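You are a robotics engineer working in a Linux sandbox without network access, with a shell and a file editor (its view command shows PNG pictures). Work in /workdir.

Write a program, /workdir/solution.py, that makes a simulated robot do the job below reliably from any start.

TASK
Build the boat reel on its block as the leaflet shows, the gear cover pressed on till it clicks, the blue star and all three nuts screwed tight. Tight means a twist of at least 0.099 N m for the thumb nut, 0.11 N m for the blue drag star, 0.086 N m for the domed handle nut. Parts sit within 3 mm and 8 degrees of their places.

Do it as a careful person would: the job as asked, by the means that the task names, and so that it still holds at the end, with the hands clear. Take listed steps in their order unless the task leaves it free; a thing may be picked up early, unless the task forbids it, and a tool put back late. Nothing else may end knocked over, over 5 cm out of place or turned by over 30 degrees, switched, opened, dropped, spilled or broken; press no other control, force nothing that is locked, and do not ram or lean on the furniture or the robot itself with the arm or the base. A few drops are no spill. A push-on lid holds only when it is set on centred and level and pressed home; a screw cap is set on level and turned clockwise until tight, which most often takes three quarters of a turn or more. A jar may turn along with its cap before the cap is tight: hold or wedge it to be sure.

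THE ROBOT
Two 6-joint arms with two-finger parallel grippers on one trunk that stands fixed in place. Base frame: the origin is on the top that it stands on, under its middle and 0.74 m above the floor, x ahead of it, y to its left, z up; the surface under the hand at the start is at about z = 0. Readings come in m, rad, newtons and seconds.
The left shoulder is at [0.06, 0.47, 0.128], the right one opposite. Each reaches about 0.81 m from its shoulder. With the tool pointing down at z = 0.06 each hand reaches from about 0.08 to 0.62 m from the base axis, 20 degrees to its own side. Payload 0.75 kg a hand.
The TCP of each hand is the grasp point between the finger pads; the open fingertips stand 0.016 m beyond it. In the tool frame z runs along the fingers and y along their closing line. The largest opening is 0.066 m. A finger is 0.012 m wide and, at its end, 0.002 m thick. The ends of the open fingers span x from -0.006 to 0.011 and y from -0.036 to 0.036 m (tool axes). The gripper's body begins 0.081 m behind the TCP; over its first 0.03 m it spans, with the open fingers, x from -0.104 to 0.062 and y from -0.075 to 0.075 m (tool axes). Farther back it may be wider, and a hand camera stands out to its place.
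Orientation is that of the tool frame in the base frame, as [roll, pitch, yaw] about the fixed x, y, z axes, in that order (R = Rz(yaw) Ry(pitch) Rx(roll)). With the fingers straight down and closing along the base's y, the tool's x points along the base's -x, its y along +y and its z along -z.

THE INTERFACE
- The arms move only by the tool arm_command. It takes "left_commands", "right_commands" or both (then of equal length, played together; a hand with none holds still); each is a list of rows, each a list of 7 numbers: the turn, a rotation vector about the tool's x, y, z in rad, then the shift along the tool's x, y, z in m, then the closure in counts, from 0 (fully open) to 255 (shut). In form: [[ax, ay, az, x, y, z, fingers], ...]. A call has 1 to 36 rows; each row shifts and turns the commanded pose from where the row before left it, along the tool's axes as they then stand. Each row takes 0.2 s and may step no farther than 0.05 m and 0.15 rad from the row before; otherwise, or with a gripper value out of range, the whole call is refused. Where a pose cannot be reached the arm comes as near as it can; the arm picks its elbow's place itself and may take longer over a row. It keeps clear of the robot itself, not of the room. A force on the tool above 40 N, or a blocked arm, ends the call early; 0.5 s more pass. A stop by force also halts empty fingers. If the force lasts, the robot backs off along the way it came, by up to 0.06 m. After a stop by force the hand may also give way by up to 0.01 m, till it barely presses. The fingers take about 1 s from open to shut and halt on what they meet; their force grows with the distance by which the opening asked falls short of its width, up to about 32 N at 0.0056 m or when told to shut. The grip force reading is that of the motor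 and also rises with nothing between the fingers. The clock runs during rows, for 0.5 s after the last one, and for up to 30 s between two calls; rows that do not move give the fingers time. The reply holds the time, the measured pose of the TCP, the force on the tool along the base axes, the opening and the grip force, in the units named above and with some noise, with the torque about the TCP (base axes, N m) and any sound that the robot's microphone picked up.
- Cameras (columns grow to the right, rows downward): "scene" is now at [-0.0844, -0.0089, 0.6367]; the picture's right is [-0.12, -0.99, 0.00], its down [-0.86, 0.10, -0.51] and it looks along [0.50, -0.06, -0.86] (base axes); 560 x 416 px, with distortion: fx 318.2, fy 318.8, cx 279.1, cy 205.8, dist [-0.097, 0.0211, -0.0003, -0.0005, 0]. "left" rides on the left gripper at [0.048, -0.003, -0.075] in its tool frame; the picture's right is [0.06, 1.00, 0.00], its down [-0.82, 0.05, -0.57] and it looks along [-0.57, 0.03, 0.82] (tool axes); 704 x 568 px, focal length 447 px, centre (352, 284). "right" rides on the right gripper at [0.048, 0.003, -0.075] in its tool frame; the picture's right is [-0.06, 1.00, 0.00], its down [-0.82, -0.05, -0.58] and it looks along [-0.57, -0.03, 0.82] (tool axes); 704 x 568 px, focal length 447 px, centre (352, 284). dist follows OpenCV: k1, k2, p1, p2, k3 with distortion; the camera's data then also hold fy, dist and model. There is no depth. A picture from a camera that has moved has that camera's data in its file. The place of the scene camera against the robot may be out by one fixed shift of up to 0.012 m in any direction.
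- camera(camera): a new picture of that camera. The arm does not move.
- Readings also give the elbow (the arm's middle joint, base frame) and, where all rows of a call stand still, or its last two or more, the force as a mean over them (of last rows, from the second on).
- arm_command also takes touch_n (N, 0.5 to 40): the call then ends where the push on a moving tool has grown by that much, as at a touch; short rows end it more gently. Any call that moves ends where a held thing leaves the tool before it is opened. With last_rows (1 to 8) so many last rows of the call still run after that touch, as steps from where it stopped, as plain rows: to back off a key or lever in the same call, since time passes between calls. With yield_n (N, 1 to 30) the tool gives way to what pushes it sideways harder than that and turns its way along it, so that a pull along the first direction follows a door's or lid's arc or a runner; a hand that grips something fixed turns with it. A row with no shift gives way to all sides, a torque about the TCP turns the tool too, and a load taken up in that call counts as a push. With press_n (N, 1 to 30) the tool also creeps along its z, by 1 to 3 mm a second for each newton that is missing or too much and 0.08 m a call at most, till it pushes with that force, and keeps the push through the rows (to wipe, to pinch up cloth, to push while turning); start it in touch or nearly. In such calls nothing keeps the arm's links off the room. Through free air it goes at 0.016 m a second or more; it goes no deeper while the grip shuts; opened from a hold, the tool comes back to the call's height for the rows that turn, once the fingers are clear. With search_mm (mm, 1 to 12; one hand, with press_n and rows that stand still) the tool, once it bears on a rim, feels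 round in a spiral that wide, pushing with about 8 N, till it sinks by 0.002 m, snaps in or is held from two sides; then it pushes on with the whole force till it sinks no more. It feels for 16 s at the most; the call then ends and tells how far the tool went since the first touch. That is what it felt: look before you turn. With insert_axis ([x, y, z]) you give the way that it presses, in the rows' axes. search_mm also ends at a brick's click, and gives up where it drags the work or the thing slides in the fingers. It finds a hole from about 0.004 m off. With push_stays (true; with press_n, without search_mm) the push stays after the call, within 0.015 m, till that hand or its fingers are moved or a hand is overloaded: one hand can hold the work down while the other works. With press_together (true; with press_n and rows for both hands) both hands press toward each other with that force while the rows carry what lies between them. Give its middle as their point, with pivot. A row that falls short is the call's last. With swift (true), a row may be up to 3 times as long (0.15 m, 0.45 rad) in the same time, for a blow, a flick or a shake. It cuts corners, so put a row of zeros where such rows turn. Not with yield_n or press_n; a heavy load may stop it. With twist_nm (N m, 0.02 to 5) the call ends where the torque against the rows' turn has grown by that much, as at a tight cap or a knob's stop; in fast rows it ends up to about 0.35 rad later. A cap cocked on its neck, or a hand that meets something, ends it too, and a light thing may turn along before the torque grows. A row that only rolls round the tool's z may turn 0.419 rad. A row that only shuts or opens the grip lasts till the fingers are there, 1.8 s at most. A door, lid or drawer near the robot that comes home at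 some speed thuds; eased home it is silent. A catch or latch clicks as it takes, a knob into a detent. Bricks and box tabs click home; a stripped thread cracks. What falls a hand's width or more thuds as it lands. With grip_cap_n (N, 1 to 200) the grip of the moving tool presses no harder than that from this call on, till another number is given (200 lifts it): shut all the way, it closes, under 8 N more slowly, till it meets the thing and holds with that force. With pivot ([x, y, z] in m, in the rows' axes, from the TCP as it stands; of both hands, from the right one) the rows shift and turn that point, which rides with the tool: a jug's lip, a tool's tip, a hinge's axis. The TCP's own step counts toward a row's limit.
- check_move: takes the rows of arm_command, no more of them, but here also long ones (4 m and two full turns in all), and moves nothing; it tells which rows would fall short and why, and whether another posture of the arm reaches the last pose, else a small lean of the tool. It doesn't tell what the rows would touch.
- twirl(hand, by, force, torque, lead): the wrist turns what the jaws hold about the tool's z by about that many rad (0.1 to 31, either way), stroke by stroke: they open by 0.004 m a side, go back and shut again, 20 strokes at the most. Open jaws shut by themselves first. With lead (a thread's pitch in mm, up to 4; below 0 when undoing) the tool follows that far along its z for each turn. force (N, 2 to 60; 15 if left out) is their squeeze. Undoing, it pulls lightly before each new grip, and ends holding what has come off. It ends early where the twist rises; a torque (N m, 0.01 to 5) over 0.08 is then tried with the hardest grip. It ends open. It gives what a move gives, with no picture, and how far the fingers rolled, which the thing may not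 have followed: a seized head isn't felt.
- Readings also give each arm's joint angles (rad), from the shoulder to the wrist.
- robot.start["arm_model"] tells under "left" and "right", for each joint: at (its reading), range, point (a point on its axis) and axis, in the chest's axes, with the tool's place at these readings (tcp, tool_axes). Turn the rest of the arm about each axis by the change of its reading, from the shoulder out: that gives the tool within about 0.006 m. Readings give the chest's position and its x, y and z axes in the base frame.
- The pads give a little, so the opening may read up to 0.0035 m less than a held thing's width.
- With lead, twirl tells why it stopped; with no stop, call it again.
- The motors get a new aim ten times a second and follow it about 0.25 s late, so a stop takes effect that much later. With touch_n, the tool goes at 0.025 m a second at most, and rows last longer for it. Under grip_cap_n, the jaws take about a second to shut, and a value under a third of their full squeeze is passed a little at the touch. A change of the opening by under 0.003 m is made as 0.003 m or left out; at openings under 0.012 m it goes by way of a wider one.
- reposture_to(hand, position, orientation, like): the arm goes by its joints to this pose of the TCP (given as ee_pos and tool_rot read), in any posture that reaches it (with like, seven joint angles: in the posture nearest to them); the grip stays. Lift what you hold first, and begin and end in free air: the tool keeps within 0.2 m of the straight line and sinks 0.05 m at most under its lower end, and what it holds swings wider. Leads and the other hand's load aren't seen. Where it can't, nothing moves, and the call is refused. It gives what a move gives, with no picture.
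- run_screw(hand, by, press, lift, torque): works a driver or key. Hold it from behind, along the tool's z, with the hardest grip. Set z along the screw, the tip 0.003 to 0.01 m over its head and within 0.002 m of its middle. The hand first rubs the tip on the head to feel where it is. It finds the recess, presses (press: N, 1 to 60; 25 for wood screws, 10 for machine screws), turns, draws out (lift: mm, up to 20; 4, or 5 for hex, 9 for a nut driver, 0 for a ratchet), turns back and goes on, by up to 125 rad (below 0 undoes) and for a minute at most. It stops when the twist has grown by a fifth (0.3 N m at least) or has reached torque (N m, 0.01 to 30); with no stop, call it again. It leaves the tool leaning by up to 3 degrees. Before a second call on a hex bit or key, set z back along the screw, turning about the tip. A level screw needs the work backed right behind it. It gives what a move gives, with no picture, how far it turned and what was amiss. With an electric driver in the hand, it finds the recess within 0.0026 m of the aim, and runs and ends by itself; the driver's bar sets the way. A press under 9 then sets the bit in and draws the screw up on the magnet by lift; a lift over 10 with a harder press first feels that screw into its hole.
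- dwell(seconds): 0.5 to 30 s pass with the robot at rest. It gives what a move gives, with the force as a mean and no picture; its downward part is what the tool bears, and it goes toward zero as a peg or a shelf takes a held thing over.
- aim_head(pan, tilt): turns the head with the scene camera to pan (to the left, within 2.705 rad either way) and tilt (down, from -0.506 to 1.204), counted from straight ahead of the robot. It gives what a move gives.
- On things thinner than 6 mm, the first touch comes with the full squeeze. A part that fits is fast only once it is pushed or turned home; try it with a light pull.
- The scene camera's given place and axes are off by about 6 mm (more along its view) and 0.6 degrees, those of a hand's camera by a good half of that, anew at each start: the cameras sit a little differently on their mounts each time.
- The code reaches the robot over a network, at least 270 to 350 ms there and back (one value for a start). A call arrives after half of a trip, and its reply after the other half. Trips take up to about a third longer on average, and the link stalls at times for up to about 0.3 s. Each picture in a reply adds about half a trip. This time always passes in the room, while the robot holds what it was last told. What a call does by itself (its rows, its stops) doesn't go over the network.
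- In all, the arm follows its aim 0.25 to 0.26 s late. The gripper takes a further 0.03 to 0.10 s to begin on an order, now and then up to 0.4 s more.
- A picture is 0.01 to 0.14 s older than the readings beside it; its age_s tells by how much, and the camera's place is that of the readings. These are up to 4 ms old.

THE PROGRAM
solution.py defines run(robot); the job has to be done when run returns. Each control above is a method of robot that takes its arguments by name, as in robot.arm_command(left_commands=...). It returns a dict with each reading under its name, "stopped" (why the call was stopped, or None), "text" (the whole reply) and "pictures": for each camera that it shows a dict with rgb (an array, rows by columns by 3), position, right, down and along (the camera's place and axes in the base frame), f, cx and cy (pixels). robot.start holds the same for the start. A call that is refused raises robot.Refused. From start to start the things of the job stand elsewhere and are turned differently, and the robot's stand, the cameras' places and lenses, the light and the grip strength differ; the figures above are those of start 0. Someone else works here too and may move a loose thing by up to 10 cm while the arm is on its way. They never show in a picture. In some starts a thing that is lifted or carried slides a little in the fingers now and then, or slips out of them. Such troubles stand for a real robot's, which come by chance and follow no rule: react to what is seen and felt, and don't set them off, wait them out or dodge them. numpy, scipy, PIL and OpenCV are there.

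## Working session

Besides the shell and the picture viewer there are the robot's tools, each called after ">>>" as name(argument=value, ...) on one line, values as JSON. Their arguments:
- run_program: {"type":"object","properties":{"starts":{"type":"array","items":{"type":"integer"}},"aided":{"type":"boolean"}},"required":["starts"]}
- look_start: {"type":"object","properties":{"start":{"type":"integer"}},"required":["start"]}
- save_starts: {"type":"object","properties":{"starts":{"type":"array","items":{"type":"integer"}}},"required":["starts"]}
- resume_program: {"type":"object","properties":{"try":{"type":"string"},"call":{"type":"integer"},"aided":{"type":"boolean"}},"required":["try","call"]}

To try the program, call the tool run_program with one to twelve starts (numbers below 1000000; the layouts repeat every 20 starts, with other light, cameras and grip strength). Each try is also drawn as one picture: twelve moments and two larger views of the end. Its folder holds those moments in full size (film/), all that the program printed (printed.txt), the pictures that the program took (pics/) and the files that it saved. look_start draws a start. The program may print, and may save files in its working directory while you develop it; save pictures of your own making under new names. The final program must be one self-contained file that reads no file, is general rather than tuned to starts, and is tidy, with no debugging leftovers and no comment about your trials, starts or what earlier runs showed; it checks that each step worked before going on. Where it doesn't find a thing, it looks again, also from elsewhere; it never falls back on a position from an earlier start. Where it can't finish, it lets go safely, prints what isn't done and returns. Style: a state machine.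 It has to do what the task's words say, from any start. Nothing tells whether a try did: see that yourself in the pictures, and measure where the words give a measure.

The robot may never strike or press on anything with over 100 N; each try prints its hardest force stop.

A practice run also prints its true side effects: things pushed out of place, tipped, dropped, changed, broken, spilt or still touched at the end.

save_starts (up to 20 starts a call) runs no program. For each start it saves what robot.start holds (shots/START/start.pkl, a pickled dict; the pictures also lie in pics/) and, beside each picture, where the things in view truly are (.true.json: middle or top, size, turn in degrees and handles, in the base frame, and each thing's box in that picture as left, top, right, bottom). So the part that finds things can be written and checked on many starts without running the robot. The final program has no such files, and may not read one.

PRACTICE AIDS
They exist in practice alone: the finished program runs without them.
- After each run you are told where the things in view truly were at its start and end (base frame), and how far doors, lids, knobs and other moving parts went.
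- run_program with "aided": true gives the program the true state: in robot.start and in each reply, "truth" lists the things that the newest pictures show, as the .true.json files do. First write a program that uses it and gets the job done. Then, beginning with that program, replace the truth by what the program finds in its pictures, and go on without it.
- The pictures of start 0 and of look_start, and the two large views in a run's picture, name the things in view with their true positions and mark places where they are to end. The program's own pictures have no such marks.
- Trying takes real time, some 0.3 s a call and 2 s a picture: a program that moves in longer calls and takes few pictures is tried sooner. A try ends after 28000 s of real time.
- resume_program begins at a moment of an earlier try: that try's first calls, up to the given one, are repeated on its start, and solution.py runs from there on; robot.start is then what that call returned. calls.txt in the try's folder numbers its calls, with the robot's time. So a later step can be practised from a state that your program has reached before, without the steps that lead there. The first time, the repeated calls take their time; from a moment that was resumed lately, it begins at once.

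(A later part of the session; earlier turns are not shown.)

```bash
cd /workdir; ls; ls runs | tail -30; ls runs/034_start51 runs/034_start57; cat runs/034_start51/log.txt | cut -c1-260 | tail -80
```

```text
ck
dev
pics
runs
shots
solution.py
src
start0
tools
030_start3
030_start4
030_start6
030_start7
031_start4
032_start12
032_start20
032_start21
032_start22
032_start23
032_start24
032_start26
032_start27
032_start28
032_start30
032_start39
032_start5
033_start0
034_start40
034_start42
034_start46
034_start48
034_start49
034_start51
034_start53
034_start54
034_start55
034_start56
034_start57
034_start58
runs/034_start51:
L001.jpg
L002.jpg
L003.jpg
L004.jpg
L005.jpg
L006.jpg
L007.jpg
L008.jpg
L009.jpg
L010.jpg
L011.jpg
L012.jpg
L013.jpg
L014.jpg
L015.jpg
L016.jpg
L017.jpg
L018.jpg
L019.jpg
L020.jpg
L021.jpg
L022.jpg
L023.jpg
L024.jpg
L025.jpg
L026.jpg
L027.jpg
L028.jpg
L029.jpg
L030.jpg
L031.jpg
L032.jpg
L033.jpg
L034.jpg
L035.jpg
L036.jpg
L037.jpg
L038.jpg
L039.jpg
L040.jpg
L041.jpg
L042.jpg
L043.jpg
L044.jpg
L045.jpg
L046.jpg
L047.jpg
L048.jpg
L049.jpg
L050.jpg
L051.jpg
L052.jpg
L053.jpg
calls.txt
ck103.pkl
ck109.pkl
ck115.pkl
ck121.pkl
ck127.pkl
ck133.pkl
ck139.pkl
ck145.pkl
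ck151.pkl
ck157.pkl
ck163.pkl
ck169.pkl
ck175.pkl
ck181.pkl
ck187.pkl
ck41.pkl
ck77.pkl
ck85.pkl
ck91.pkl
ck97.pkl
film
film.png
log.txt
pics
printed.txt
rec.pkl
solution.py

runs/034_start57:
L001.jpg
L002.jpg
L003.jpg
L004.jpg
L005.jpg
L006.jpg
L007.jpg
L008.jpg
L009.jpg
L010.jpg
L011.jpg
L012.jpg
L013.jpg
L014.jpg
L015.jpg
L016.jpg
L017.jpg
L018.jpg
L019.jpg
L020.jpg
L021.jpg
L022.jpg
L023.jpg
L024.jpg
L025.jpg
L026.jpg
L027.jpg
L028.jpg
L029.jpg
L030.jpg
L031.jpg
L032.jpg
L033.jpg
L034.jpg
L035.jpg
L036.jpg
L037.jpg
L038.jpg
L039.jpg
L040.jpg
L041.jpg
L042.jpg
L043.jpg
L044.jpg
L045.jpg
L046.jpg
L047.jpg
L048.jpg
L049.jpg
L050.jpg
L051.jpg
L052.jpg
L053.jpg
L054.jpg
L055.jpg
L056.jpg
L057.jpg
L058.jpg
L059.jpg
L060.jpg
L061.jpg
L062.jpg
L063.jpg
L064.jpg
L065.jpg
L066.jpg
L067.jpg
L068.jpg
L069.jpg
L070.jpg
L071.jpg
L072.jpg
L073.jpg
L074.jpg
L075.jpg
L076.jpg
L077.jpg
L078.jpg
L079.jpg
L080.jpg
L081.jpg
L082.jpg
L083.jpg
L084.jpg
L085.jpg
L086.jpg
L087.jpg
L088.jpg
L089.jpg
L090.jpg
L091.jpg
L092.jpg
L093.jpg
L094.jpg
L095.jpg
L096.jpg
L097.jpg
L098.jpg
L099.jpg
L100.jpg
L101.jpg
L102.jpg
L103.jpg
L104.jpg
L105.jpg
L106.jpg
L107.jpg
L108.jpg
L109.jpg
L110.jpg
L111.jpg
L112.jpg
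L113.jpg
L114.jpg
L115.jpg
L116.jpg
L117.jpg
L118.jpg
L119.jpg
L120.jpg
L121.jpg
L122.jpg
L123.jpg
L124.jpg
L125.jpg
L126.jpg
L127.jpg
L128.jpg
L129.jpg
L130.jpg
L131.jpg
L132.jpg
L133.jpg
L134.jpg
L135.jpg
L136.jpg
L137.jpg
L138.jpg
L139.jpg
L140.jpg
L141.jpg
L142.jpg
L143.jpg
L144.jpg
L145.jpg
L146.jpg
L147.jpg
L148.jpg
L149.jpg
L150.jpg
L151.jpg
L152.jpg
L153.jpg
L154.jpg
L155.jpg
L156.jpg
L157.jpg
L158.jpg
L159.jpg
L160.jpg
L161.jpg
L162.jpg
L163.jpg
L164.jpg
L165.jpg
L166.jpg
L167.jpg
L168.jpg
L169.jpg
L170.jpg
L171.jpg
L172.jpg
L173.jpg
L174.jpg
L175.jpg
L176.jpg
L177.jpg
L178.jpg
L179.jpg
L180.jpg
L181.jpg
L182.jpg
L183.jpg
L184.jpg
L185.jpg
L186.jpg
L187.jpg
L188.jpg
L189.jpg
L190.jpg
L191.jpg
L192.jpg
L193.jpg
L194.jpg
L195.jpg
L196.jpg
L197.jpg
L198.jpg
L199.jpg
L200.jpg
L201.jpg
L202.jpg
L203.jpg
L204.jpg
L205.jpg
L206.jpg
L207.jpg
L208.jpg
L209.jpg
L210.jpg
L211.jpg
L212.jpg
L213.jpg
L214.jpg
L215.jpg
L216.jpg
L217.jpg
L218.jpg
L219.jpg
L220.jpg
L221.jpg
L222.jpg
L223.jpg
L224.jpg
L225.jpg
L226.jpg
L227.jpg
L228.jpg
L229.jpg
L230.jpg
L231.jpg
L232.jpg
L233.jpg
L234.jpg
L235.jpg
L236.jpg
L237.jpg
L238.jpg
L239.jpg
L240.jpg
L241.jpg
L242.jpg
L243.jpg
L244.jpg
L245.jpg
L246.jpg
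L247.jpg
L248.jpg
L249.jpg
L250.jpg
L251.jpg
L252.jpg
L253.jpg
L254.jpg
L255.jpg
L256.jpg
L257.jpg
L258.jpg
L259.jpg
L260.jpg
L261.jpg
L262.jpg
L263.jpg
L264.jpg
L265.jpg
L266.jpg
L267.jpg
L268.jpg
L269.jpg
L270.jpg
L271.jpg
L272.jpg
L273.jpg
L274.jpg
L275.jpg
L276.jpg
L277.jpg
L278.jpg
L279.jpg
L280.jpg
L281.jpg
L282.jpg
L283.jpg
L284.jpg
L285.jpg
L286.jpg
L287.jpg
L288.jpg
L289.jpg
L290.jpg
L291.jpg
L292.jpg
L293.jpg
L294.jpg
L295.jpg
L296.jpg
L297.jpg
L298.jpg
L299.jpg
L300.jpg
L301.jpg
L302.jpg
L303.jpg
L304.jpg
L305.jpg
L306.jpg
L307.jpg
L308.jpg
L309.jpg
L310.jpg
L311.jpg
L312.jpg
L313.jpg
L314.jpg
L315.jpg
L316.jpg
L317.jpg
L318.jpg
L319.jpg
L320.jpg
L321.jpg
L322.jpg
L323.jpg
L324.jpg
L325.jpg
L326.jpg
L327.jpg
L328.jpg
L329.jpg
L330.jpg
L331.jpg
L332.jpg
L333.jpg
L334.jpg
L335.jpg
L336.jpg
L337.jpg
L338.jpg
L339.jpg
L340.jpg
L341.jpg
L342.jpg
L343.jpg
L344.jpg
L345.jpg
L346.jpg
L347.jpg
L348.jpg
L349.jpg
L350.jpg
L351.jpg
L352.jpg
L353.jpg
L354.jpg
L355.jpg
L356.jpg
L357.jpg
L358.jpg
L359.jpg
L360.jpg
L361.jpg
L362.jpg
L363.jpg
L364.jpg
L365.jpg
L366.jpg
L367.jpg
L368.jpg
L369.jpg
L370.jpg
L371.jpg
L372.jpg
L373.jpg
L374.jpg
L375.jpg
L376.jpg
L377.jpg
L378.jpg
L379.jpg
L380.jpg
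L381.jpg
L382.jpg
L383.jpg
L384.jpg
L385.jpg
L386.jpg
L387.jpg
L388.jpg
L389.jpg
L390.jpg
L391.jpg
L392.jpg
L393.jpg
L394.jpg
L395.jpg
L396.jpg
L397.jpg
L398.jpg
L399.jpg
L400.jpg
L401.jpg
L402.jpg
L403.jpg
L404.jpg
L405.jpg
L406.jpg
L407.jpg
L408.jpg
L409.jpg
L410.jpg
L411.jpg
L412.jpg
L413.jpg
L414.jpg
L415.jpg
L416.jpg
L417.jpg
L418.jpg
L419.jpg
L420.jpg
L421.jpg
L422.jpg
L423.jpg
L424.jpg
L425.jpg
L426.jpg
L427.jpg
L428.jpg
L429.jpg
L430.jpg
L431.jpg
L432.jpg
L433.jpg
L434.jpg
L435.jpg
L436.jpg
L437.jpg
L438.jpg
L439.jpg
L440.jpg
L441.jpg
L442.jpg
L443.jpg
L444.jpg
L445.jpg
L446.jpg
L447.jpg
L448.jpg
L449.jpg
L450.jpg
L451.jpg
L452.jpg
L453.jpg
L454.jpg
L455.jpg
L456.jpg
L457.jpg
L458.jpg
L459.jpg
L460.jpg
L461.jpg
L462.jpg
L463.jpg
L464.jpg
L465.jpg
L466.jpg
L467.jpg
L468.jpg
L469.jpg
L470.jpg
L471.jpg
L472.jpg
L473.jpg
L474.jpg
L475.jpg
L476.jpg
L477.jpg
L478.jpg
L479.jpg
L480.jpg
L481.jpg
L482.jpg
L483.jpg
L484.jpg
L485.jpg
L486.jpg
L487.jpg
L488.jpg
L489.jpg
L490.jpg
L491.jpg
L492.jpg
L493.jpg
L494.jpg
L495.jpg
L496.jpg
L497.jpg
L498.jpg
L499.jpg
L500.jpg
L501.jpg
L502.jpg
L503.jpg
L504.jpg
L505.jpg
L506.jpg
L507.jpg
L508.jpg
L509.jpg
L510.jpg
L511.jpg
L512.jpg
L513.jpg
L514.jpg
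L515.jpg
L516.jpg
L517.jpg
L518.jpg
L519.jpg
L520.jpg
L521.jpg
L522.jpg
L523.jpg
L524.jpg
L525.jpg
L526.jpg
L527.jpg
L528.jpg
L529.jpg
L530.jpg
L531.jpg
L532.jpg
L533.jpg
L534.jpg
L535.jpg
L536.jpg
L537.jpg
L538.jpg
L539.jpg
L540.jpg
L541.jpg
L542.jpg
L543.jpg
L544.jpg
L545.jpg
L546.jpg
L547.jpg
L548.jpg
L549.jpg
L550.jpg
L551.jpg
L552.jpg
L553.jpg
L554.jpg
L555.jpg
L556.jpg
L557.jpg
L558.jpg
L559.jpg
L560.jpg
L561.jpg
L562.jpg
L563.jpg
L564.jpg
L565.jpg
L566.jpg
L567.jpg
L568.jpg
L569.jpg
L570.jpg
L571.jpg
L572.jpg
L573.jpg
L574.jpg
L575.jpg
L576.jpg
L577.jpg
L578.jpg
L579.jpg
L580.jpg
L581.jpg
L582.jpg
L583.jpg
L584.jpg
L585.jpg
L586.jpg
L587.jpg
L588.jpg
L589.jpg
L590.jpg
L591.jpg
L592.jpg
L593.jpg
L594.jpg
L595.jpg
L596.jpg
L597.jpg
L598.jpg
L599.jpg
L600.jpg
L601.jpg
L602.jpg
L603.jpg
L604.jpg
L605.jpg
L606.jpg
L607.jpg
L608.jpg
L609.jpg
L610.jpg
L611.jpg
L612.jpg
L613.jpg
L614.jpg
L615.jpg
L616.jpg
L617.jpg
calls.txt
ck1115.pkl
ck112.pkl
ck1396.pkl
ck1642.pkl
ck1643.pkl
ck1644.pkl
ck170.pkl
ck284.pkl
ck409.pkl
ck43.pkl
ck446.pkl
ck486.pkl
ck519.pkl
ck79.pkl
ck825.pkl
film
film.png
log.txt
pics
printed.txt
rec.pkl
solution.py
PICK: the move with the spool was cut short
RECOVER spool left t=310 call 108 cpu 38 real 436 | out of reach
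SEARCH spool t=313 call 109 cpu 38 real 439
    look 33 peek l: arm [-0.3 -0.2 -0. ]  frame 0.00/0 
    look 34 peek l: arm [ 0.2 -0.4  0.1]  frame 0.00/0 
  note t=328 look 34: expect spool@[-107.  336.   19.] t0 w0.93 e35.9 | 
  missing []
CHOOSE spool t=328 call 115 cpu 40 real 457
PICK spool left t=328 call 115 cpu 40 real 457 cost 2.9 from [-107.  336.   -1.] tilt 0
    look 35 reach l: arm [-0.2  0.1 -0.1] free spool [ 0.2  0.1  1.3  0.2  0.5 -0. ] sup 0.86/76 frame 0.00/0 
  pick : t=335 gap 66.1 Mz -0.15 Fz 5 part [-107.2  335.9    0.7] tilt 1.0 yaw 165.1 tip [-113.   336.5   49.7] lean 21 roll 2.64 out of reach left hand out of reach, approached as far as the arm can: row 2 (row 2: the arm would meet the robot's body; short by
PICK: the move with the spool was cut short
RECOVER spool left t=336 call 120 cpu 40 real 465 | out of reach
SEARCH spool t=339 call 121 cpu 40 real 468
    look 36 peek l: arm [ 0.1 -0.2  0.2]  frame 0.00/0 
    look 37 peek l: arm [ 0.  -0.2  0.1]  frame 0.00/0 
  note t=355 look 37: expect spool@[-107.  336.   19.] t0 w0.94 e36.2 | 
  missing []
CHOOSE spool t=355 call 127 cpu 41 real 486
PICK spool left t=355 call 127 cpu 41 real 486 cost 2.9 from [-108.  336.   -1.] tilt 0
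    look 38 reach l: arm [-0.1  0.1 -0.2] free spool [ 0.3  0.1  1.3  0.1  0.8 -0. ] sup 0.85/77 frame 0.00/0 
  pick : t=362 gap 66.1 Mz -0.10 Fz 6 part [-107.2  335.9    0.7] tilt 1.1 yaw 165.2 tip [-112.3  338.5   53.9] lean 21 roll 2.63 out of reach left hand out of reach, approached as far as the arm can: row 1 (row 1: the arm would meet the robot's body; short by
PICK: the move with the spool was cut short
RECOVER spool left t=363 call 132 cpu 42 real 494 | out of reach
SEARCH spool t=366 call 133 cpu 42 real 496
    look 39 peek l: arm [ 0.  -0.1  0.1]  frame 0.00/0 
    look 40 peek l: arm [-0.  -0.1  0.1]  frame 0.00/0 
  note t=382 look 40: expect spool@[-107.  336.   19.] t0 w0.94 e36.2 | 
  missing []
CHOOSE spool t=382 call 139 cpu 43 real 514
PICK spool left t=382 call 139 cpu 43 real 514 cost 2.9 from [-108.  336.   -1.] tilt 0
    look 41 reach l: arm [-0.1  0.1 -0.1] free spool [ 0.1  0.1  1.1  0.2  0.6 -0. ] sup 0.86/77 frame 0.00/0 
  pick : t=389 gap 66.1 Mz -0.08 Fz 4 part [-107.5  335.9    0.5] tilt 1.0 yaw 165.2 tip [-113.   337.1   50.6] lean 21 roll 2.63 out of reach left hand out of reach, approached as far as the arm can: row 2 (row 2: the arm would meet the robot's body; short by
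PICK: the move with the spool was cut short
RECOVER spool left t=390 call 144 cpu 44 real 523 | out of reach
SEARCH spool t=393 call 145 cpu 44 real 525
    look 42 peek l: arm [-0.1 -0.2  0. ]  frame 0.00/0 
    look 43 peek l: arm [ 0.   0.2 -0.1]  frame 0.00/0 
  note t=408 look 43: expect spool@[-107.  336.   19.] t0 w0.93 e36.1 | 
  missing []
CHOOSE spool t=408 call 151 cpu 45 real 544
PICK spool left t=408 call 151 cpu 45 real 544 cost 2.9 from [-108.  336.   -1.] tilt 0
    look 44 reach l: arm [-0.2  0.1 -0.1] free spool [0.2 0.1 1.3 0.2 0.7 0. ] sup 0.85/77 frame 0.00/0 
  pick : t=416 gap 66.1 Mz -0.10 Fz 6 part [-107.4  335.9    0.6] tilt 1.0 yaw 165.3 tip [-114.4  338.7   55.4] lean 21 roll 2.63 out of reach left hand out of reach, approached as far as the arm can: row 1 (row 1: the arm would meet the robot's body; short by
PICK: the move with the spool was cut short
RECOVER spool left t=417 call 156 cpu 45 real 551 | out of reach
SEARCH spool t=419 call 157 cpu 45 real 554
    look 45 peek l: arm [-0.1  0.   0. ]  frame 0.00/0 
    look 46 peek l: arm [-0.1 -0.   0. ]  frame 0.00/0 
  note t=435 look 46: expect spool@[-107.  336.   19.] t0 w0.93 e35.6 | 
  missing []
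CHOOSE spool t=435 call 163 cpu 47 real 575
PICK spool left t=435 call 163 cpu 47 real 575 cost 2.9 from [-108.  336.   -1.] tilt 0
    look 47 reach l: arm [ 0.1 -0.1 -0.2] free spool [ 0.1  0.1  1.1  0.1  0.7 -0. ] sup 0.85/77 frame 0.00/0 
  pick : t=442 gap 66.1 Mz -0.11 Fz 6 part [-107.4  335.9    0.4] tilt 1.1 yaw 165.3 tip [-113.4  338.2   55.2] lean 21 roll 2.62 out of reach left hand out of reach, approached as far as the arm can: row 1 (row 1: the arm would meet the robot's body; short by
PICK: the move with the spool was cut short
RECOVER spool left t=443 call 168 cpu 47 real 584 | out of reach
SEARCH spool t=446 call 169 cpu 47 real 586
    look 48 peek l: arm [-0.1 -0.1  0.1]  frame 0.00/0 
    look 49 peek l: arm [ 0.1 -0.2  0.1]  frame 0.00/0 
  note t=461 look 49: expect spool@[-107.  336.   19.] t0 w0.93 e35.9 | 
  missing []
CHOOSE spool t=461 call 175 cpu 48 real 605
PICK spool left t=461 call 175 cpu 48 real 605 cost 2.9 from [-108.  336.   -1.] tilt 0
    look 50 reach l: arm [-0.1  0.1 -0.1] free spool [ 0.1  0.1  1.   0.2  0.7 -0. ] sup 0.84/77 frame 0.00/0 
  pick : t=468 gap 66.1 Mz -0.11 Fz 5 part [-107.5  335.8    0.4] tilt 1.0 yaw 165.4 tip [-112.6  337.2   52.8] lean 21 roll 2.64 out of reach left hand out of reach, approached as far as the arm can: row 1 (row 1: the arm would meet the robot's body; short by
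PICK: the move with the spool was cut short
RECOVER spool left t=470 call 180 cpu 49 real 613 | out of reach
SEARCH spool t=472 call 181 cpu 49 real 616
    look 51 peek l: arm [0.1 0.  0.1]  frame 0.00/0 
    look 52 peek l: arm [ 0.  -0.1  0. ]  frame 0.00/0 ABSENT ['thumb nut 0.35/47']
  note t=488 look 52: expect spool@[-107.  336.   19.] t0 w0.93 e35.5 | 
  missing []
CHOOSE spool t=488 call 187 cpu 50 real 637
PICK spool left t=488 call 187 cpu 50 real 637 cost 2.9 from [-108.  336.   -1.] tilt 0
    look 53 reach l: arm [-0.   0.2 -0.2] free spool [ 0.2  0.1  1.  -0.   0.6 -0. ] sup 0.86/77 frame 0.00/0 
  pick : t=496 gap 66.1 Mz -0.12 Fz 6 part [-107.3  335.9    0.4] tilt 1.0 yaw 165.3 tip [-112.8  336.9   51.8] lean 20 roll 2.63 out of reach left hand out of reach, approached as far as the arm can: row 2 (row 2: the arm would meet the robot's body; short by
PICK: the move with the spool was cut short
FINISH spool left t=496 call 192 cpu 51 real 645
Not done: spool, side plate, thumb nut, thumb nut, main gear, pinion, black disc, steel disc, gear cover, sleeve, drag star, crank, domed nut
```

```bash
cd /workdir; head -75 runs/034_start51/log.txt | cut -c1-420
```

```text
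SET_UP spool t=0 call 0 cpu 1 real 0
    look 1 calibrate l: arm [1.3 3.9 2.1]  frame 0.86/227 
    look 2 calibrate l: arm [ 1.3  0.6 -0.8]  frame 0.88/302 
    look 3 calibrate l: arm [-1.1 -0.1 -0.5]  frame 0.92/214 
    look 4 calibrate l: arm [2.3 0.6 0.2]  frame 0.79/240 
    look 5 calibrate l: arm [-0.9 -1.4  2.3]  frame 0.82/252 
    look 6 calibrate r: arm [-0.4  0.5  0.7]  frame 0.82/260 
    look 7 calibrate r: arm [ 0.4  0.8 -0.3]  frame 0.80/308 
    look 8 calibrate r: arm [-1.1  0.6 -0. ]  frame 0.89/222 
    look 9 calibrate r: arm [ 0.4 -0.9 -0.3]  frame 0.69/260 
    look 10 calibrate r: arm [-0.1  1.5  1.6]  frame 0.79/302 
SEARCH spool t=99 call 41 cpu 7 real 142
    look 11 peek l: arm [-1.3  0.9  0.5]  frame 0.55/64 
  note t=116 look 11: expect side plate@[  0. 179.  53.] t0 w0.87 e38.8 | 
  note t=116 look 11: expect main gear@[ 90. 170.  19.] t0 w0.75 e5.3 | 
  note t=116 look 11: expect black disc@[85. 85. 23.] t0 w0.81 e13.5 | 
  note t=116 look 11: expect steel disc@[85.  0. 23.] t0 w0.96 e14.7 | 
    look 12 peek r: arm [-0.5 -0.5 -1.3]  frame 0.54/37 
  note t=130 look 12: expect drag star@[-100. -197.   25.] t0 w0.86 e26.4 | 
    look 13 peek r: arm [-0.2 -0.3  1. ]  frame 0.00/0 
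  note t=135 look 13: expect crank@[  80. -150.   33.] t0 w0.71 e16.4 | 
    look 14 peek r: arm [-0.2  0.3 -0.9]  frame 0.90/107 
  note t=139 look 14: follow pinion@[ 31. -48.  21.] t0 w0.68 e3.2 | thumb nut@[ 31. -48.  21.] t180 w0.49 e1.4 | 
    look 15 peek r: arm [-0.   0.2  0.5]  frame 0.81/278 
  note t=146 look 15: follow domed nut@[ -47. -111.   20.] t0 w0.74 e5.4 | domed nut@[ -47. -108.   21.] t90 w0.59 e2.3 | 
    look 16 peek r: arm [-0.4  0.7  0.3]  frame 0.33/28 
  note t=153 look 16: follow sleeve@[-187. -141.    8.] t0 w0.85 e14.0 | sleeve@[-185. -142.    6.] t90 w0.41 e-1.1 | 
    look 17 peek r: arm [-0.6  0.5  0.1]  frame 0.88/61 
  note t=160 look 17: follow [ 41. -49.  21.]
    look 18 peek l: arm [ 0.5 -0.3  0.4]  frame 0.00/0 
  note t=172 look 18: follow thumb nut@[ -4. 264.  22.] t0 w0.83 e13.6 | thumb nut@[ -3. 266.  21.] t90 w0.47 e0.5 | 
    look 19 peek l: arm [ 0.  -0.5  0.6]  frame 0.00/0 
    look 20 peek l: arm [ 0.  -1.  -0.6]  frame 0.88/11 
  note t=188 look 20: follow thumb nut@[-70. 264.  21.] t0 w0.89 e12.8 | thumb nut@[-70. 264.  22.] t179 w0.59 e4.5 | 
    look 21 peek l: arm [ 0.2 -0.7  0.5]  frame 0.00/0 
  note t=195 look 21: follow spool@[-107.  336.   20.] t1 w0.94 e35.0 | spool@[-109.  334.   24.] t90 w0.19 e-17.3 | 
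    look 22 peek l: arm [ 0.6 -0.6  0.3]  frame 0.02/7 
    look 23 peek r: arm [0.2 0.3 0.2]  frame 0.91/279 
    look 24 peek r: arm [-1.   0.  -0.9]  frame 0.83/36 ABSENT ['leaflet 0.14/32']
    look 25 peek r: arm [0.3 0.1 0.1]  frame 0.00/0 
  note t=233 look 25: follow gear cover@[ -73. -342.   11.] t1 w0.83 e36.6 | 
  missing []
CHOOSE spool t=233 call 77 cpu 34 real 344
PICK spool left t=233 call 77 cpu 34 real 345 cost 2.9 from [-107.  336.   -0.] tilt 1
    look 26 reach l: arm [-0.2 -0.6 -0.2] free spool [-0.   0.4  0.2 -0.2  0.1  0. ] sup 0.84/79 frame 0.00/0 
  pick : t=255 gap 66.1 Mz -0.10 Fz 6 part [-107.3  336.3    0.2] tilt 0.3 yaw 164.9 tip [-112.   336.9   49.1] lean 20 roll 2.62 out of reach left hand out of reach, approached as far as the arm can: row 2 (row 2: the arm would meet the robot's body; short by 0.005 m and 0.0 rad)
PICK: the move with the spool was cut short
RECOVER spool left t=256 call 84 cpu 35 real 371 | out of reach
SEARCH spool t=259 call 85 cpu 35 real 373
    look 27 peek l: arm [-0.1 -0.3  0. ]  frame 0.00/0 
    look 28 peek l: arm [ 0.2 -0.3 -0.1]  frame 0.00/0 
  note t=275 look 28: expect spool@[-107.  336.   20.] t0 w0.92 e35.4 | 
  missing []
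CHOOSE spool t=275 call 91 cpu 36 real 396
PICK spool left t=275 call 91 cpu 36 real 396 cost 2.9 from [-107.  336.   -0.] tilt 0
    look 29 reach l: arm [-0.1 -0.  -0.2] free spool [ 0.4  0.3  1.2  0.2  0.6 -0. ] sup 0.86/77 frame 0.00/0 
  pick : t=282 gap 66.1 Mz -0.11 Fz 6 part [-107.   336.2    1. ] tilt 1.1 yaw 165.0 tip [-112.5  338.1   53.2] lean 20 roll 2.63 out of reach left hand out of reach, approached as far as the arm can: row 1 (row 1: the arm would meet the robot's body; short by 0.005 m and 0.0 rad)
PICK: the move with the spool was cut short
RECOVER spool left t=283 call 96 cpu 36 real 404 | out of reach
SEARCH spool t=286 call 97 cpu 36 real 407
    look 30 peek l: arm [-0.3 -0.3  0. ]  frame 0.00/0 
    look 31 peek l: arm [ 0.  -0.2  0. ]  frame 0.00/0 
  note t=301 look 31: expect spool@[-107.  336.   19.] t0 w0.93 e35.7 | 
  missing []
CHOOSE spool t=301 call 103 cpu 38 real 428
PICK spool left t=301 call 103 cpu 38 real 428 cost 2.9 from [-107.  336.   -1.] tilt 0
    look 32 reach l: arm [-0.   0.1 -0.3] free spool [ 0.2  0.2  1.3  0.3  0.7 -0. ] sup 0.83/79 frame 0.00/0 
  pick : t=309 gap 66.1 Mz -0.12 Fz 6 part [-107.3  335.9    0.7] tilt 1.1 yaw 165.1 tip [-110.7  336.7   48.7] lean 20 roll 2.64 out of reach left hand out of reach, approached as far as the arm can: row 2 (row 2: the arm would meet the robot's body; short by 0.005 m and 0.0 rad)
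PICK: the move with the spool was cut short
RECOVER spool left t=310 call 108 cpu 38 real 436 | out of reach
SEARCH spool t=313 call 109 cpu 38 real 439
    look 33 peek l: arm [-0.3 -0.2 -0. ]  frame 0.00/0 
    look 34 peek l: arm [ 0.2 -0.4  0.1]  frame 0.00/0 
  note t=328 look 34: expect spool@[-107.  336.   19.] t0 w0.93 e35.9 | 
  missing []
```

```bash
cd /workdir; wc -l src/*; cat src/00_head.py src/10_geometry.py src/50_arm.py
```

```text
    17 src/00_head.py
    79 src/10_geometry.py
   126 src/20_shapes.py
   160 src/30_vision.py
   127 src/35_parts.py
   118 src/40_belief.py
   317 src/50_arm.py
   142 src/52_kinds.py
   245 src/55_plan.py
   136 src/58_find.py
   189 src/60_cell.py
   145 src/65_search.py
   341 src/70_hand.py
   199 src/80_job.py
     7 src/doc.txt
  2348 total
import contextlib
import copy
import enum
import itertools
import math
import re

import cv2
import numpy as np
from numpy.lib.stride_tricks import sliding_window_view
from scipy.ndimage import maximum_filter1d
from scipy.optimize import linear_sum_assignment
from scipy.spatial.transform import Rotation

MM = 1e-3
DEG = math.pi / 180
UP = np.array([0.0, 0.0, 1.0])
# ---------------------------------------------------------------- geometry

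def rot(vector):
    """Rotation matrix of a rotation vector."""
    return cv2.Rodrigues(np.asarray(vector, float))[0]


def rotvec(matrix):
    return Rotation.from_matrix(matrix).as_rotvec()


def rot_x(angle):
    c, s = math.cos(angle), math.sin(angle)
    return np.array([[1, 0, 0], [0, c, -s], [0, s, c]])


def rot_y(angle):
    c, s = math.cos(angle), math.sin(angle)
    return np.array([[c, 0, s], [0, 1, 0], [-s, 0, c]])


def rot_z(angle):
    c, s = math.cos(angle), math.sin(angle)
    return np.array([[c, -s, 0], [s, c, 0], [0, 0, 1]])


def unit(vector):
    return vector / (np.linalg.norm(vector, axis=-1, keepdims=True) + 1e-12)


def wrap(angle, period=2 * math.pi):
    return (angle + period / 2) % period - period / 2


def turn_between(a, b):
    """The smallest rotation that takes direction a to direction b."""
    axis = np.cross(a, b)
    return rot(unit(axis) * math.atan2(np.linalg.norm(axis), np.dot(a, b)))


class Pose:
    """A rigid placement: position p and rotation matrix R."""

    def __init__(self, p=(0, 0, 0), R=None):
        self.p = np.array(p, float)
        self.R = np.eye(3) if R is None else np.array(R, float)

    def __mul__(self, other):
        return Pose(self.p + self.R @ other.p, self.R @ other.R)

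    def __call__(self, points):
        return np.asarray(points, float) @ self.R.T + self.p

    def inv(self):
        return Pose(-self.R.T @ self.p, self.R.T)

    def nudged(self, step):
        """Shifted by step[:3] and turned about its own origin by step[3:], in the outer axes."""
        return Pose(self.p + step[:3], rot(step[3:]) @ self.R)

    def shifted(self, shift):
        return Pose(self.p + shift, self.R)

    def minus(self, other):
        """The step with which other.nudged(step) is this pose."""
        return np.r_[self.p - other.p, rotvec(self.R @ other.R.T)]

    @property
    def yaw(self):
        return math.atan2(self.R[1, 0] - self.R[0, 1], self.R[0, 0] + self.R[1, 1])

    @property
    def tilt(self):
        return math.acos(np.clip(self.R[2, 2], -1, 1))


def twists_about(point, axes):
    """The twists (shift at the origin, turn) of shifts along the axes and turns about them at point."""
    return np.block([[axes, np.cross(point, axes.T).T], [np.zeros((3, 3)), axes]])
# ---------------------------------------------------------------- the arms

SHOULDER = np.array([0.06, -0.47, 0.128])
UPPER_ARM, FOREARM, HAND = np.array([0.05955, 0.0, 0.3]), 0.3, 0.1997
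JOINTS_LOW = np.array([-1.2, -1.7, 0.45, -1.7, 0.25, -3.0])
JOINTS_HIGH = np.array([1.322, 1.19, 2.9, 1.7, 2.16, 3.0])
DOWN = np.diag([-1.0, 1.0, -1.0])
OPEN = 0.066
TIP = 0.016


def level(yaw):
    """The tool pointing down, turned about the vertical."""
    return rot_z(yaw) @ DOWN


def forward(mirror, q):
    """The tool's pose in the base frame, and the joints' twists. mirror is 1 on the right, -1 on the left."""
    p, R, twists = SHOULDER * [1, mirror, 1], np.eye(3), []
    links = (None, UPPER_ARM, FOREARM * UP, None, None, HAND * UP)
    for angle, link, rolls in zip(q, links, (True, False, False, True, False, True)):
        axis = mirror * R[:, 2] if rolls else R[:, 1]
        twists.append(np.r_[np.cross(p, axis), axis])
        R = R @ (rot_z(mirror * angle) if rolls else rot_y(angle))
        p = p if link is None else p + R @ link
    return Pose(p, R), np.array(twists).T


def inverse(mirror, p, R):
    """The joint angles for any number of tool poses. Beyond the reach, the elbow comes out straight."""
    wrist = p - R[..., 2] * HAND - SHOULDER * [1, mirror, 1]
    upper, kink = np.linalg.norm(UPPER_ARM), math.atan2(UPPER_ARM[0], UPPER_ARM[2])
    waist = np.arctan2(wrist[..., 1], wrist[..., 0])
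    bend = np.arccos(np.clip((np.sum(wrist ** 2, axis=-1) - upper ** 2 - FOREARM ** 2) / (2 * upper * FOREARM), -1, 1))
    pitch = (np.arctan2(np.hypot(wrist[..., 0], wrist[..., 1]), wrist[..., 2])
             - np.arctan2(FOREARM * np.sin(bend), upper + FOREARM * np.cos(bend)))
    c, s, cp, sp = np.cos(waist), np.sin(waist), np.cos(pitch + bend), np.sin(pitch + bend)
    rest = np.stack([np.stack([c * cp, s * cp, -sp], -1), np.stack([-s, c, 0 * c], -1),
                     np.stack([c * sp, s * sp, cp], -1)], -2) @ R
    return np.stack([mirror * waist, pitch - kink, bend + kink, mirror * np.arctan2(rest[..., 1, 2], rest[..., 0, 2]),
                     np.arccos(np.clip(rest[..., 2, 2], -1, 1)),
                     mirror * np.arctan2(rest[..., 2, 1], -rest[..., 2, 0])], -1)


def finger_shape(gap):
    """The edges of both fingers that the hand's camera sees, in the tool frame."""
    shape = Shape()
    for side in (1, -1):
        near, far = np.array([7.5, side * gap * 500, 16]), np.array([-2.55, side * gap * 500, 16])
        outer = near + [0, side * 1.56, 0]
        back, inward = np.array([0.199, side * 0.447, -1]), np.array([-0.358, side * 0.1, -1])
        shape.segment(near - [1, 0, 0], far + [1, 0, 0], [0, -side, 0], DARK, 8)
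        shape.segment(near + [0, side * 0.4, 0], outer - [0, side * 0.4, 0], [1, 0, 0.3], DARK, 2)
        shape.segment(outer + back, outer + 28 * back, [1, side, 0], DARK, 16)
        shape.segment(far + inward, far + 45 * inward, [-1, -side, 0], DARK, 20)
    return shape


class Placed(Body):
    """A camera or a thing whose pose is estimated, on the table or riding on an arm's tool."""

    def __init__(self, belief, shape, pose, sigma, carrier=None):
        self.belief, self.shape, self.carrier = belief, shape, carrier
        self.place = Unknown(belief, pose, sigma)

    @property
    def pose(self):
        return self.carrier.pose * self.place.value if self.carrier else self.place.value

    def twists(self):
        """How it moves with each of the estimated errors."""
        rows = self.carrier.twists() if self.carrier else np.zeros((6, len(self.belief.cov)))
        rows[:, self.place.slot] = twists_about(self.pose.p, self.carrier.pose.R if self.carrier else np.eye(3))
        return rows

    def hand_to(self, carrier):
        """Let it ride on another carrier (None: the table), where it is now."""
        pose, motion = self.pose, self.twists()
        self.carrier, self.place.value = carrier, carrier.pose.inv() * pose if carrier else pose
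        frame = twists_about(pose.p, carrier.pose.R if carrier else np.eye(3))
        self.belief.redefine(self.place, np.linalg.solve(frame, motion - carrier.twists() if carrier else motion))


class Arm:
    """One arm: where its tool truly is on the board, and how to move it in spite of friction."""

    WOBBLE = np.array([0.4 * MM] * 3 + [0.1 * DEG] * 3)

    def __init__(self, robot, side, belief):
        self.robot, self.side, self.belief = robot, side, belief
        self.mirror = 1 if side == "right" else -1
        self.base = Unknown(belief, Pose(), [10 * MM, 10 * MM, 1.5 * MM, 0.2 * DEG, 0.2 * DEG, 1 * DEG])
        self.offsets = Unknown(belief, np.zeros(6), np.array([2, 1.5, 2, 6, 3, 5]) * DEG)
        self.backlash = Unknown(belief, np.zeros(6), np.array([0.1, 0.05, 0.05, 0.15, 0.1, 0.15]) * DEG)
        self.sag = Unknown(belief, np.zeros(2), [1 * DEG] * 2)
        self.wobble = Unknown(belief, np.zeros(6), self.WOBBLE)
        self.play, self.bias, self.friction = np.zeros(6), np.zeros(6), np.full(6, 0.003)
        self.aim, self.stopped, self.reply = self._read_pose(robot.start), None, robot.start
        self.q, self.gap, self.closure, self.clicked = inverse(self.mirror, self.aim.p, self.aim.R), OPEN, 0, False
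        self.given_mount = self.aim.inv() * View(robot.start["pictures"][side]).pose
        self.camera = Placed(belief, None, self.given_mount, [3.5 * MM, 2 * MM, 4.5 * MM] + [0.4 * DEG] * 3, self)
        self.fingers = Placed(belief, finger_shape(OPEN), Pose(), [0.1 * MM] * 3 + [0.05 * DEG] * 3, self)
        self._update()
        tool_shift = np.linalg.inv(twists_about(self.pose.p, np.eye(3)))[:3] @ self.twists()
        tool_shift[:, self.base.slot] = 0
        belief.observe(tool_shift, np.zeros(3), [8 * MM] * 3)

    def _read_pose(self, reply):
        return Pose(reply[self.side + "_ee_pos"], Rotation.from_euler("xyz", reply[self.side + "_tool_rot"]).as_matrix())

    @staticmethod
    def _levers(q):
        """How hard gravity bends the shoulder and the elbow, from the middle of the work area on."""
        fore = np.sin(q[..., 1] + q[..., 2])
        return np.stack([0.55 * (np.sin(q[..., 1] + 0.2) - 0.5) + 0.45 * (fore - 1), fore - 1], -1)

    def _errors(self, q):
        errors = self.offsets.value + self.backlash.value * self.play + 0 * q
        errors[..., 1:3] += self.sag.value * self._levers(q)
        return errors

    def _update(self):
        """Work out the true pose anew if the readings or the estimates have changed."""
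        key = np.r_[self.q + self._errors(self.q), self.base.value.p, self.wobble.value].tobytes()
        if key != getattr(self, "_key", None):
            tool, self._joint_twists = forward(self.mirror, self.q + self._errors(self.q))
            self._key, self._pose = key, (self.base.value * tool).nudged(self.wobble.value)

    @property
    def pose(self):
        self._update()
        return self._pose

    def pose_at(self, q):
        """Where the tool truly would be at these joint readings."""
        return (self.base.value * forward(self.mirror, q + self._errors(q))[0]).nudged(self.wobble.value)

    def twists(self):
        self._update()
        base, rows = self.base.value, np.zeros((6, len(self.belief.cov)))
        joints = twists_about(base.p, base.R) @ self._joint_twists
        rows[:, self.base.slot] = twists_about(base.p, np.eye(3))
        rows[:, self.offsets.slot] = joints
        rows[:, self.backlash.slot] = joints * self.play
        rows[:, self.sag.slot] = joints[:, 1:3] * self._levers(self.q)
        rows[:, self.wobble.slot] = twists_about(self._pose.p, np.eye(3))
        return rows

    def joints_for(self, p, R):
        """The joint readings at which the tool truly has these poses."""
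        back, wobble = self.base.value.inv(), self.wobble.value
        q = inverse(self.mirror, back(p - wobble[:3]), back.R @ rot(-wobble[3:]) @ R)
        q = q - self._errors(q - self.offsets.value)
        q[..., 5] = wrap(q[..., 5])
        return q

    def room(self, p, R):
        """How far the joints stay from their limits at these poses (rad; below 0: out of reach)."""
        q = self.joints_for(p, R)
        straight = q[..., 2] + self.offsets.value[2] - 0.3
        radius = np.linalg.norm(UPPER_ARM) * np.sin(q[..., 1] + 0.196) + FOREARM * np.sin(q[..., 1] + q[..., 2])
        limits = np.minimum(q - JOINTS_LOW, JOINTS_HIGH - q).min(axis=-1)
        return np.minimum(np.minimum(limits, straight), 3 * (radius - 0.18))

    def _moved_to(self, q, via=()):
        """Take in new joint readings, reached by way of the given ones."""
        way = np.diff([self.q, *via, q], axis=0)
        for step in way:
            self.play = np.clip(self.play + step / 0.002, -1, 1)
        keep = math.exp(-np.sum(np.abs(way) * [1, 1, 1, 0.5, 0.5, 0.15]) / 0.6)
        rows = np.zeros((6, len(self.belief.cov)))
        rows[:, self.wobble.slot] = keep * np.eye(6)
        self.belief.redefine(self.wobble, rows)
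        self.belief.loosen(self.wobble, self.WOBBLE * math.sqrt(1 - keep ** 2))
        self.q, self.wobble.value = q, keep * self.wobble.value

    def take_in(self, reply, via=()):
        read = self._read_pose(reply)
        self._moved_to(inverse(self.mirror, read.p, read.R), via)
        self.gap, self.reply = reply[self.side + "_finger_gap"], reply
        self.clicked |= bool(re.search("heard:.*(snap|click)", reply["text"]))

    def picture(self):
        return self.mask_fingers(View(self.robot.camera(camera=self.side)["pictures"][self.side]))

    def mask_fingers(self, view):
        covered, y = np.zeros((view.height, view.width), np.uint8), self.gap * 500
        finger = np.array([[7.5, y, 16], [7.5, y + 1.6, 16], [16.5, y + 21.7, -29], [16.5, y + 120, -29],
                           [-25, y + 120, -50], [-26.1, y + 6.6, -50], [-2.5, y, 16]]) * MM
        for side in (1, -1):
            corners = view.project(finger * [1, side, 1], self.camera.place.value)[0]
            cv2.fillPoly(covered, [np.round(corners).astype(np.int32)], 1)
        view.free, view.pose = cv2.dilate(covered, np.ones((9, 9), np.uint8)) == 0, self.camera.pose
        return view

    def _rows(self, aims):
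        """Rows that lead through the aims. The robot keeps four decimals, and so does the aim that is noted."""
        rows = []
        for aim in aims:
            whole = aim.minus(self.aim)
            for left in range(math.ceil(max(np.linalg.norm(whole[3:]) / 0.149, np.linalg.norm(whole[:3]) / 0.048, 1e-6)), 0, -1):
                step = self.aim.inv() * aim
                turn, shift = np.round(rotvec(step.R) / left, 4), np.round(step.p / left, 4)
                rows.append([*turn.tolist(), *shift.tolist(), self.closure])
                self.aim = self.aim * Pose(shift, rot(turn))
        return rows

    @property
    def still(self):
        return [0, 0, 0, 0, 0, 0, self.closure]

    def send(self, rows, via=(), **options):
        """Play the rows. After a stop, or where the robot has steered by itself, the aim is not the one sent."""
        for first in range(0, len(rows), 36):
            reply = self.robot.arm_command(**{self.side + "_commands": rows[first:first + 36]}, **options)
            self.stopped = reply["stopped"] or ("out of reach" if "out of reach" in reply["text"] else None)
            if self.stopped:
                break
        self.take_in(reply, via)
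        if self.stopped or "press_n" in options:
            self.renew_aim()

    def drive(self, path, free=True, rest=1, **options):
        """Lead the joints through the path. Each aim runs ahead by the joint's friction.

        In free air, what is left over at the end goes into the estimates of friction and sag.
        """
        at, lead, aims = self.q.copy(), np.zeros(6), []
        for q in path:
            moves = np.abs(q - at) > [0.0006, 0.0005, 0.0006, 0.0008, 0.0008, 0.003]
            lead, at = np.where(moves, np.sign(q - at), lead), np.where(moves, q, at)
            aims.append(forward(self.mirror, at + self.bias + lead * self.friction)[0])
        self.send(self._rows(aims) + [self.still] * rest, path[:-1], **options)
        if free and not self.stopped:
            left = np.clip(at - self.q, -0.02, 0.02)
            self.bias = np.clip(self.bias + (0.6 if len(path) > 8 else 0.35) * left, -0.035, 0.035)
            self.friction = np.clip(self.friction + 0.15 * left * lead, 0.0005, 0.025)

    def renew_aim(self):
        """Aim at where the tool is, so that it stops pushing and its aim is known again."""
        aim = forward(self.mirror, np.clip(self.q + self.bias, JOINTS_LOW, JOINTS_HIGH))[0]
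        position, angles = np.round(aim.p, 4), np.round(Rotation.from_matrix(aim.R).as_euler("xyz"), 3)
        self.aim = Pose(position, Rotation.from_euler("xyz", angles).as_matrix())
        with contextlib.suppress(self.robot.Refused):
            self.take_in(self.robot.reposture_to(hand=self.side, position=position.tolist(), orientation=angles.tolist(),
                                                 like=self.reply[self.side + "_joint angles"]))

    def learn_friction(self):
        """Rock all joints slowly to and fro, and see how far each trails its aim."""
        middle, trails = inverse(self.mirror, self.aim.p, self.aim.R) - [0.03, 0.02, 0, 0, 0, 0], []
        for side in (1, -1, 1, -1):
            swing = side * np.array([0.015, 0.025, 0.02, 0.03, 0.02, 0.025])
            self.send(self._rows([forward(self.mirror, middle + share * swing)[0] for share in np.linspace(0, 1, 8)]))
            trails.append(middle + swing - self.q)
        self.bias = np.mean(trails, axis=0)
        self.friction = np.maximum(np.mean(trails[::2], axis=0) - self.bias, 0.001)

    def line(self, start, goal, pace, ease):
        """Joint readings along a straight line, from the readings start to the tool pose goal."""
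        first = self.pose_at(start)
        end = self.joints_for(goal.p, goal.R)
        swing = rotvec(turn_between(first.R[:, 2], goal.R[:, 2]))
        count = math.ceil(max(np.linalg.norm(goal.p - first.p) / pace, np.linalg.norm(swing) / (3 * pace),
                              abs(end[5] - start[5]) / 0.14, 1e-6))
        shares = np.arange(1, count + 1) / count
        if ease:
            shares = np.r_[shares[:-1], 1 - np.array([0.5, 0.22, 0.08, 0.02, 0]) / count]
        path = self.joints_for(first.p + shares[:, None] * (goal.p - first.p),
                               np.array([rot(swing * share) @ first.R for share in shares]))
        path[:, 5] = start[5] + shares * (end[5] - start[5])
        return list(path)

    def go(self, *goals, pace=0.03, **options):
        """Move the tool in straight lines through the poses."""
        path = [self.q]
        for goal in goals:
            path += self.line(path[-1], goal, pace, goal is goals[-1])
        self.drive(path[1:], **options)

    def edge(self, shift, turn=0.0, point=(0, 0, 0), **options):
        """Shift a point of the tool a little and roll the tool, by the shoulder and the wrist alone."""
        joints = twists_about(self.base.value.p, self.base.value.R) @ self._joint_twists
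        speeds = np.linalg.inv(twists_about(self.pose(point), np.eye(3))) @ joints
        used, step = [1, 3, 4, 5], np.zeros(6)
        step[used] = np.linalg.solve(np.vstack([speeds[:3], speeds[5]])[:, used], np.r_[shift, turn])
        step[5] *= abs(step[5]) > 0.008
        count = max(3, math.ceil(np.linalg.norm(shift) / (2 * MM)))
        self.drive([self.q + step * (k + 1) / count for k in range(count)], **options)

    def settle(self, goal, point=(0, 0, 0), within=0.4 * MM, tries=6):
        """Correct what friction has left over, till a point of the tool is where it would be at goal."""
        for _ in range(tries):
            shift, turn = goal(point) - self.pose(point), goal.minus(self.pose)[3:]
            if np.linalg.norm(shift) > 5 * MM or np.linalg.norm(turn[:2]) > 1.8 * DEG:
                self.go(goal)
            elif np.linalg.norm(shift[:2]) > within or abs(shift[2]) > 2 * within or abs(turn[2]) > 0.8 * DEG:
                self.edge(shift, turn[2], point)
            else:
                break

    @property
    def roll(self):
        """The last joint's angle, counted about the tool's z."""
        return self.mirror * self.q[5]

    def roll_to(self, roll):
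        """Roll the tool quickly about its own z."""
        count = math.ceil(abs(roll - self.roll) / 0.4 - 0.05)
        if count > 0:
            step = round((roll - self.roll) / (count + 0.05), 4)
            self.aim *= Pose(R=rot_z(step * count))
            self.send([[0, 0, step, 0, 0, 0, self.closure]] * count + [self.still])

    def grip(self, gap, rest=2):
        """Open or close the fingers to a gap."""
        self.closure = int(round(255 * np.clip(1 - gap / OPEN, 0, 1)))
        self.send([self.still] * (1 + rest))
```

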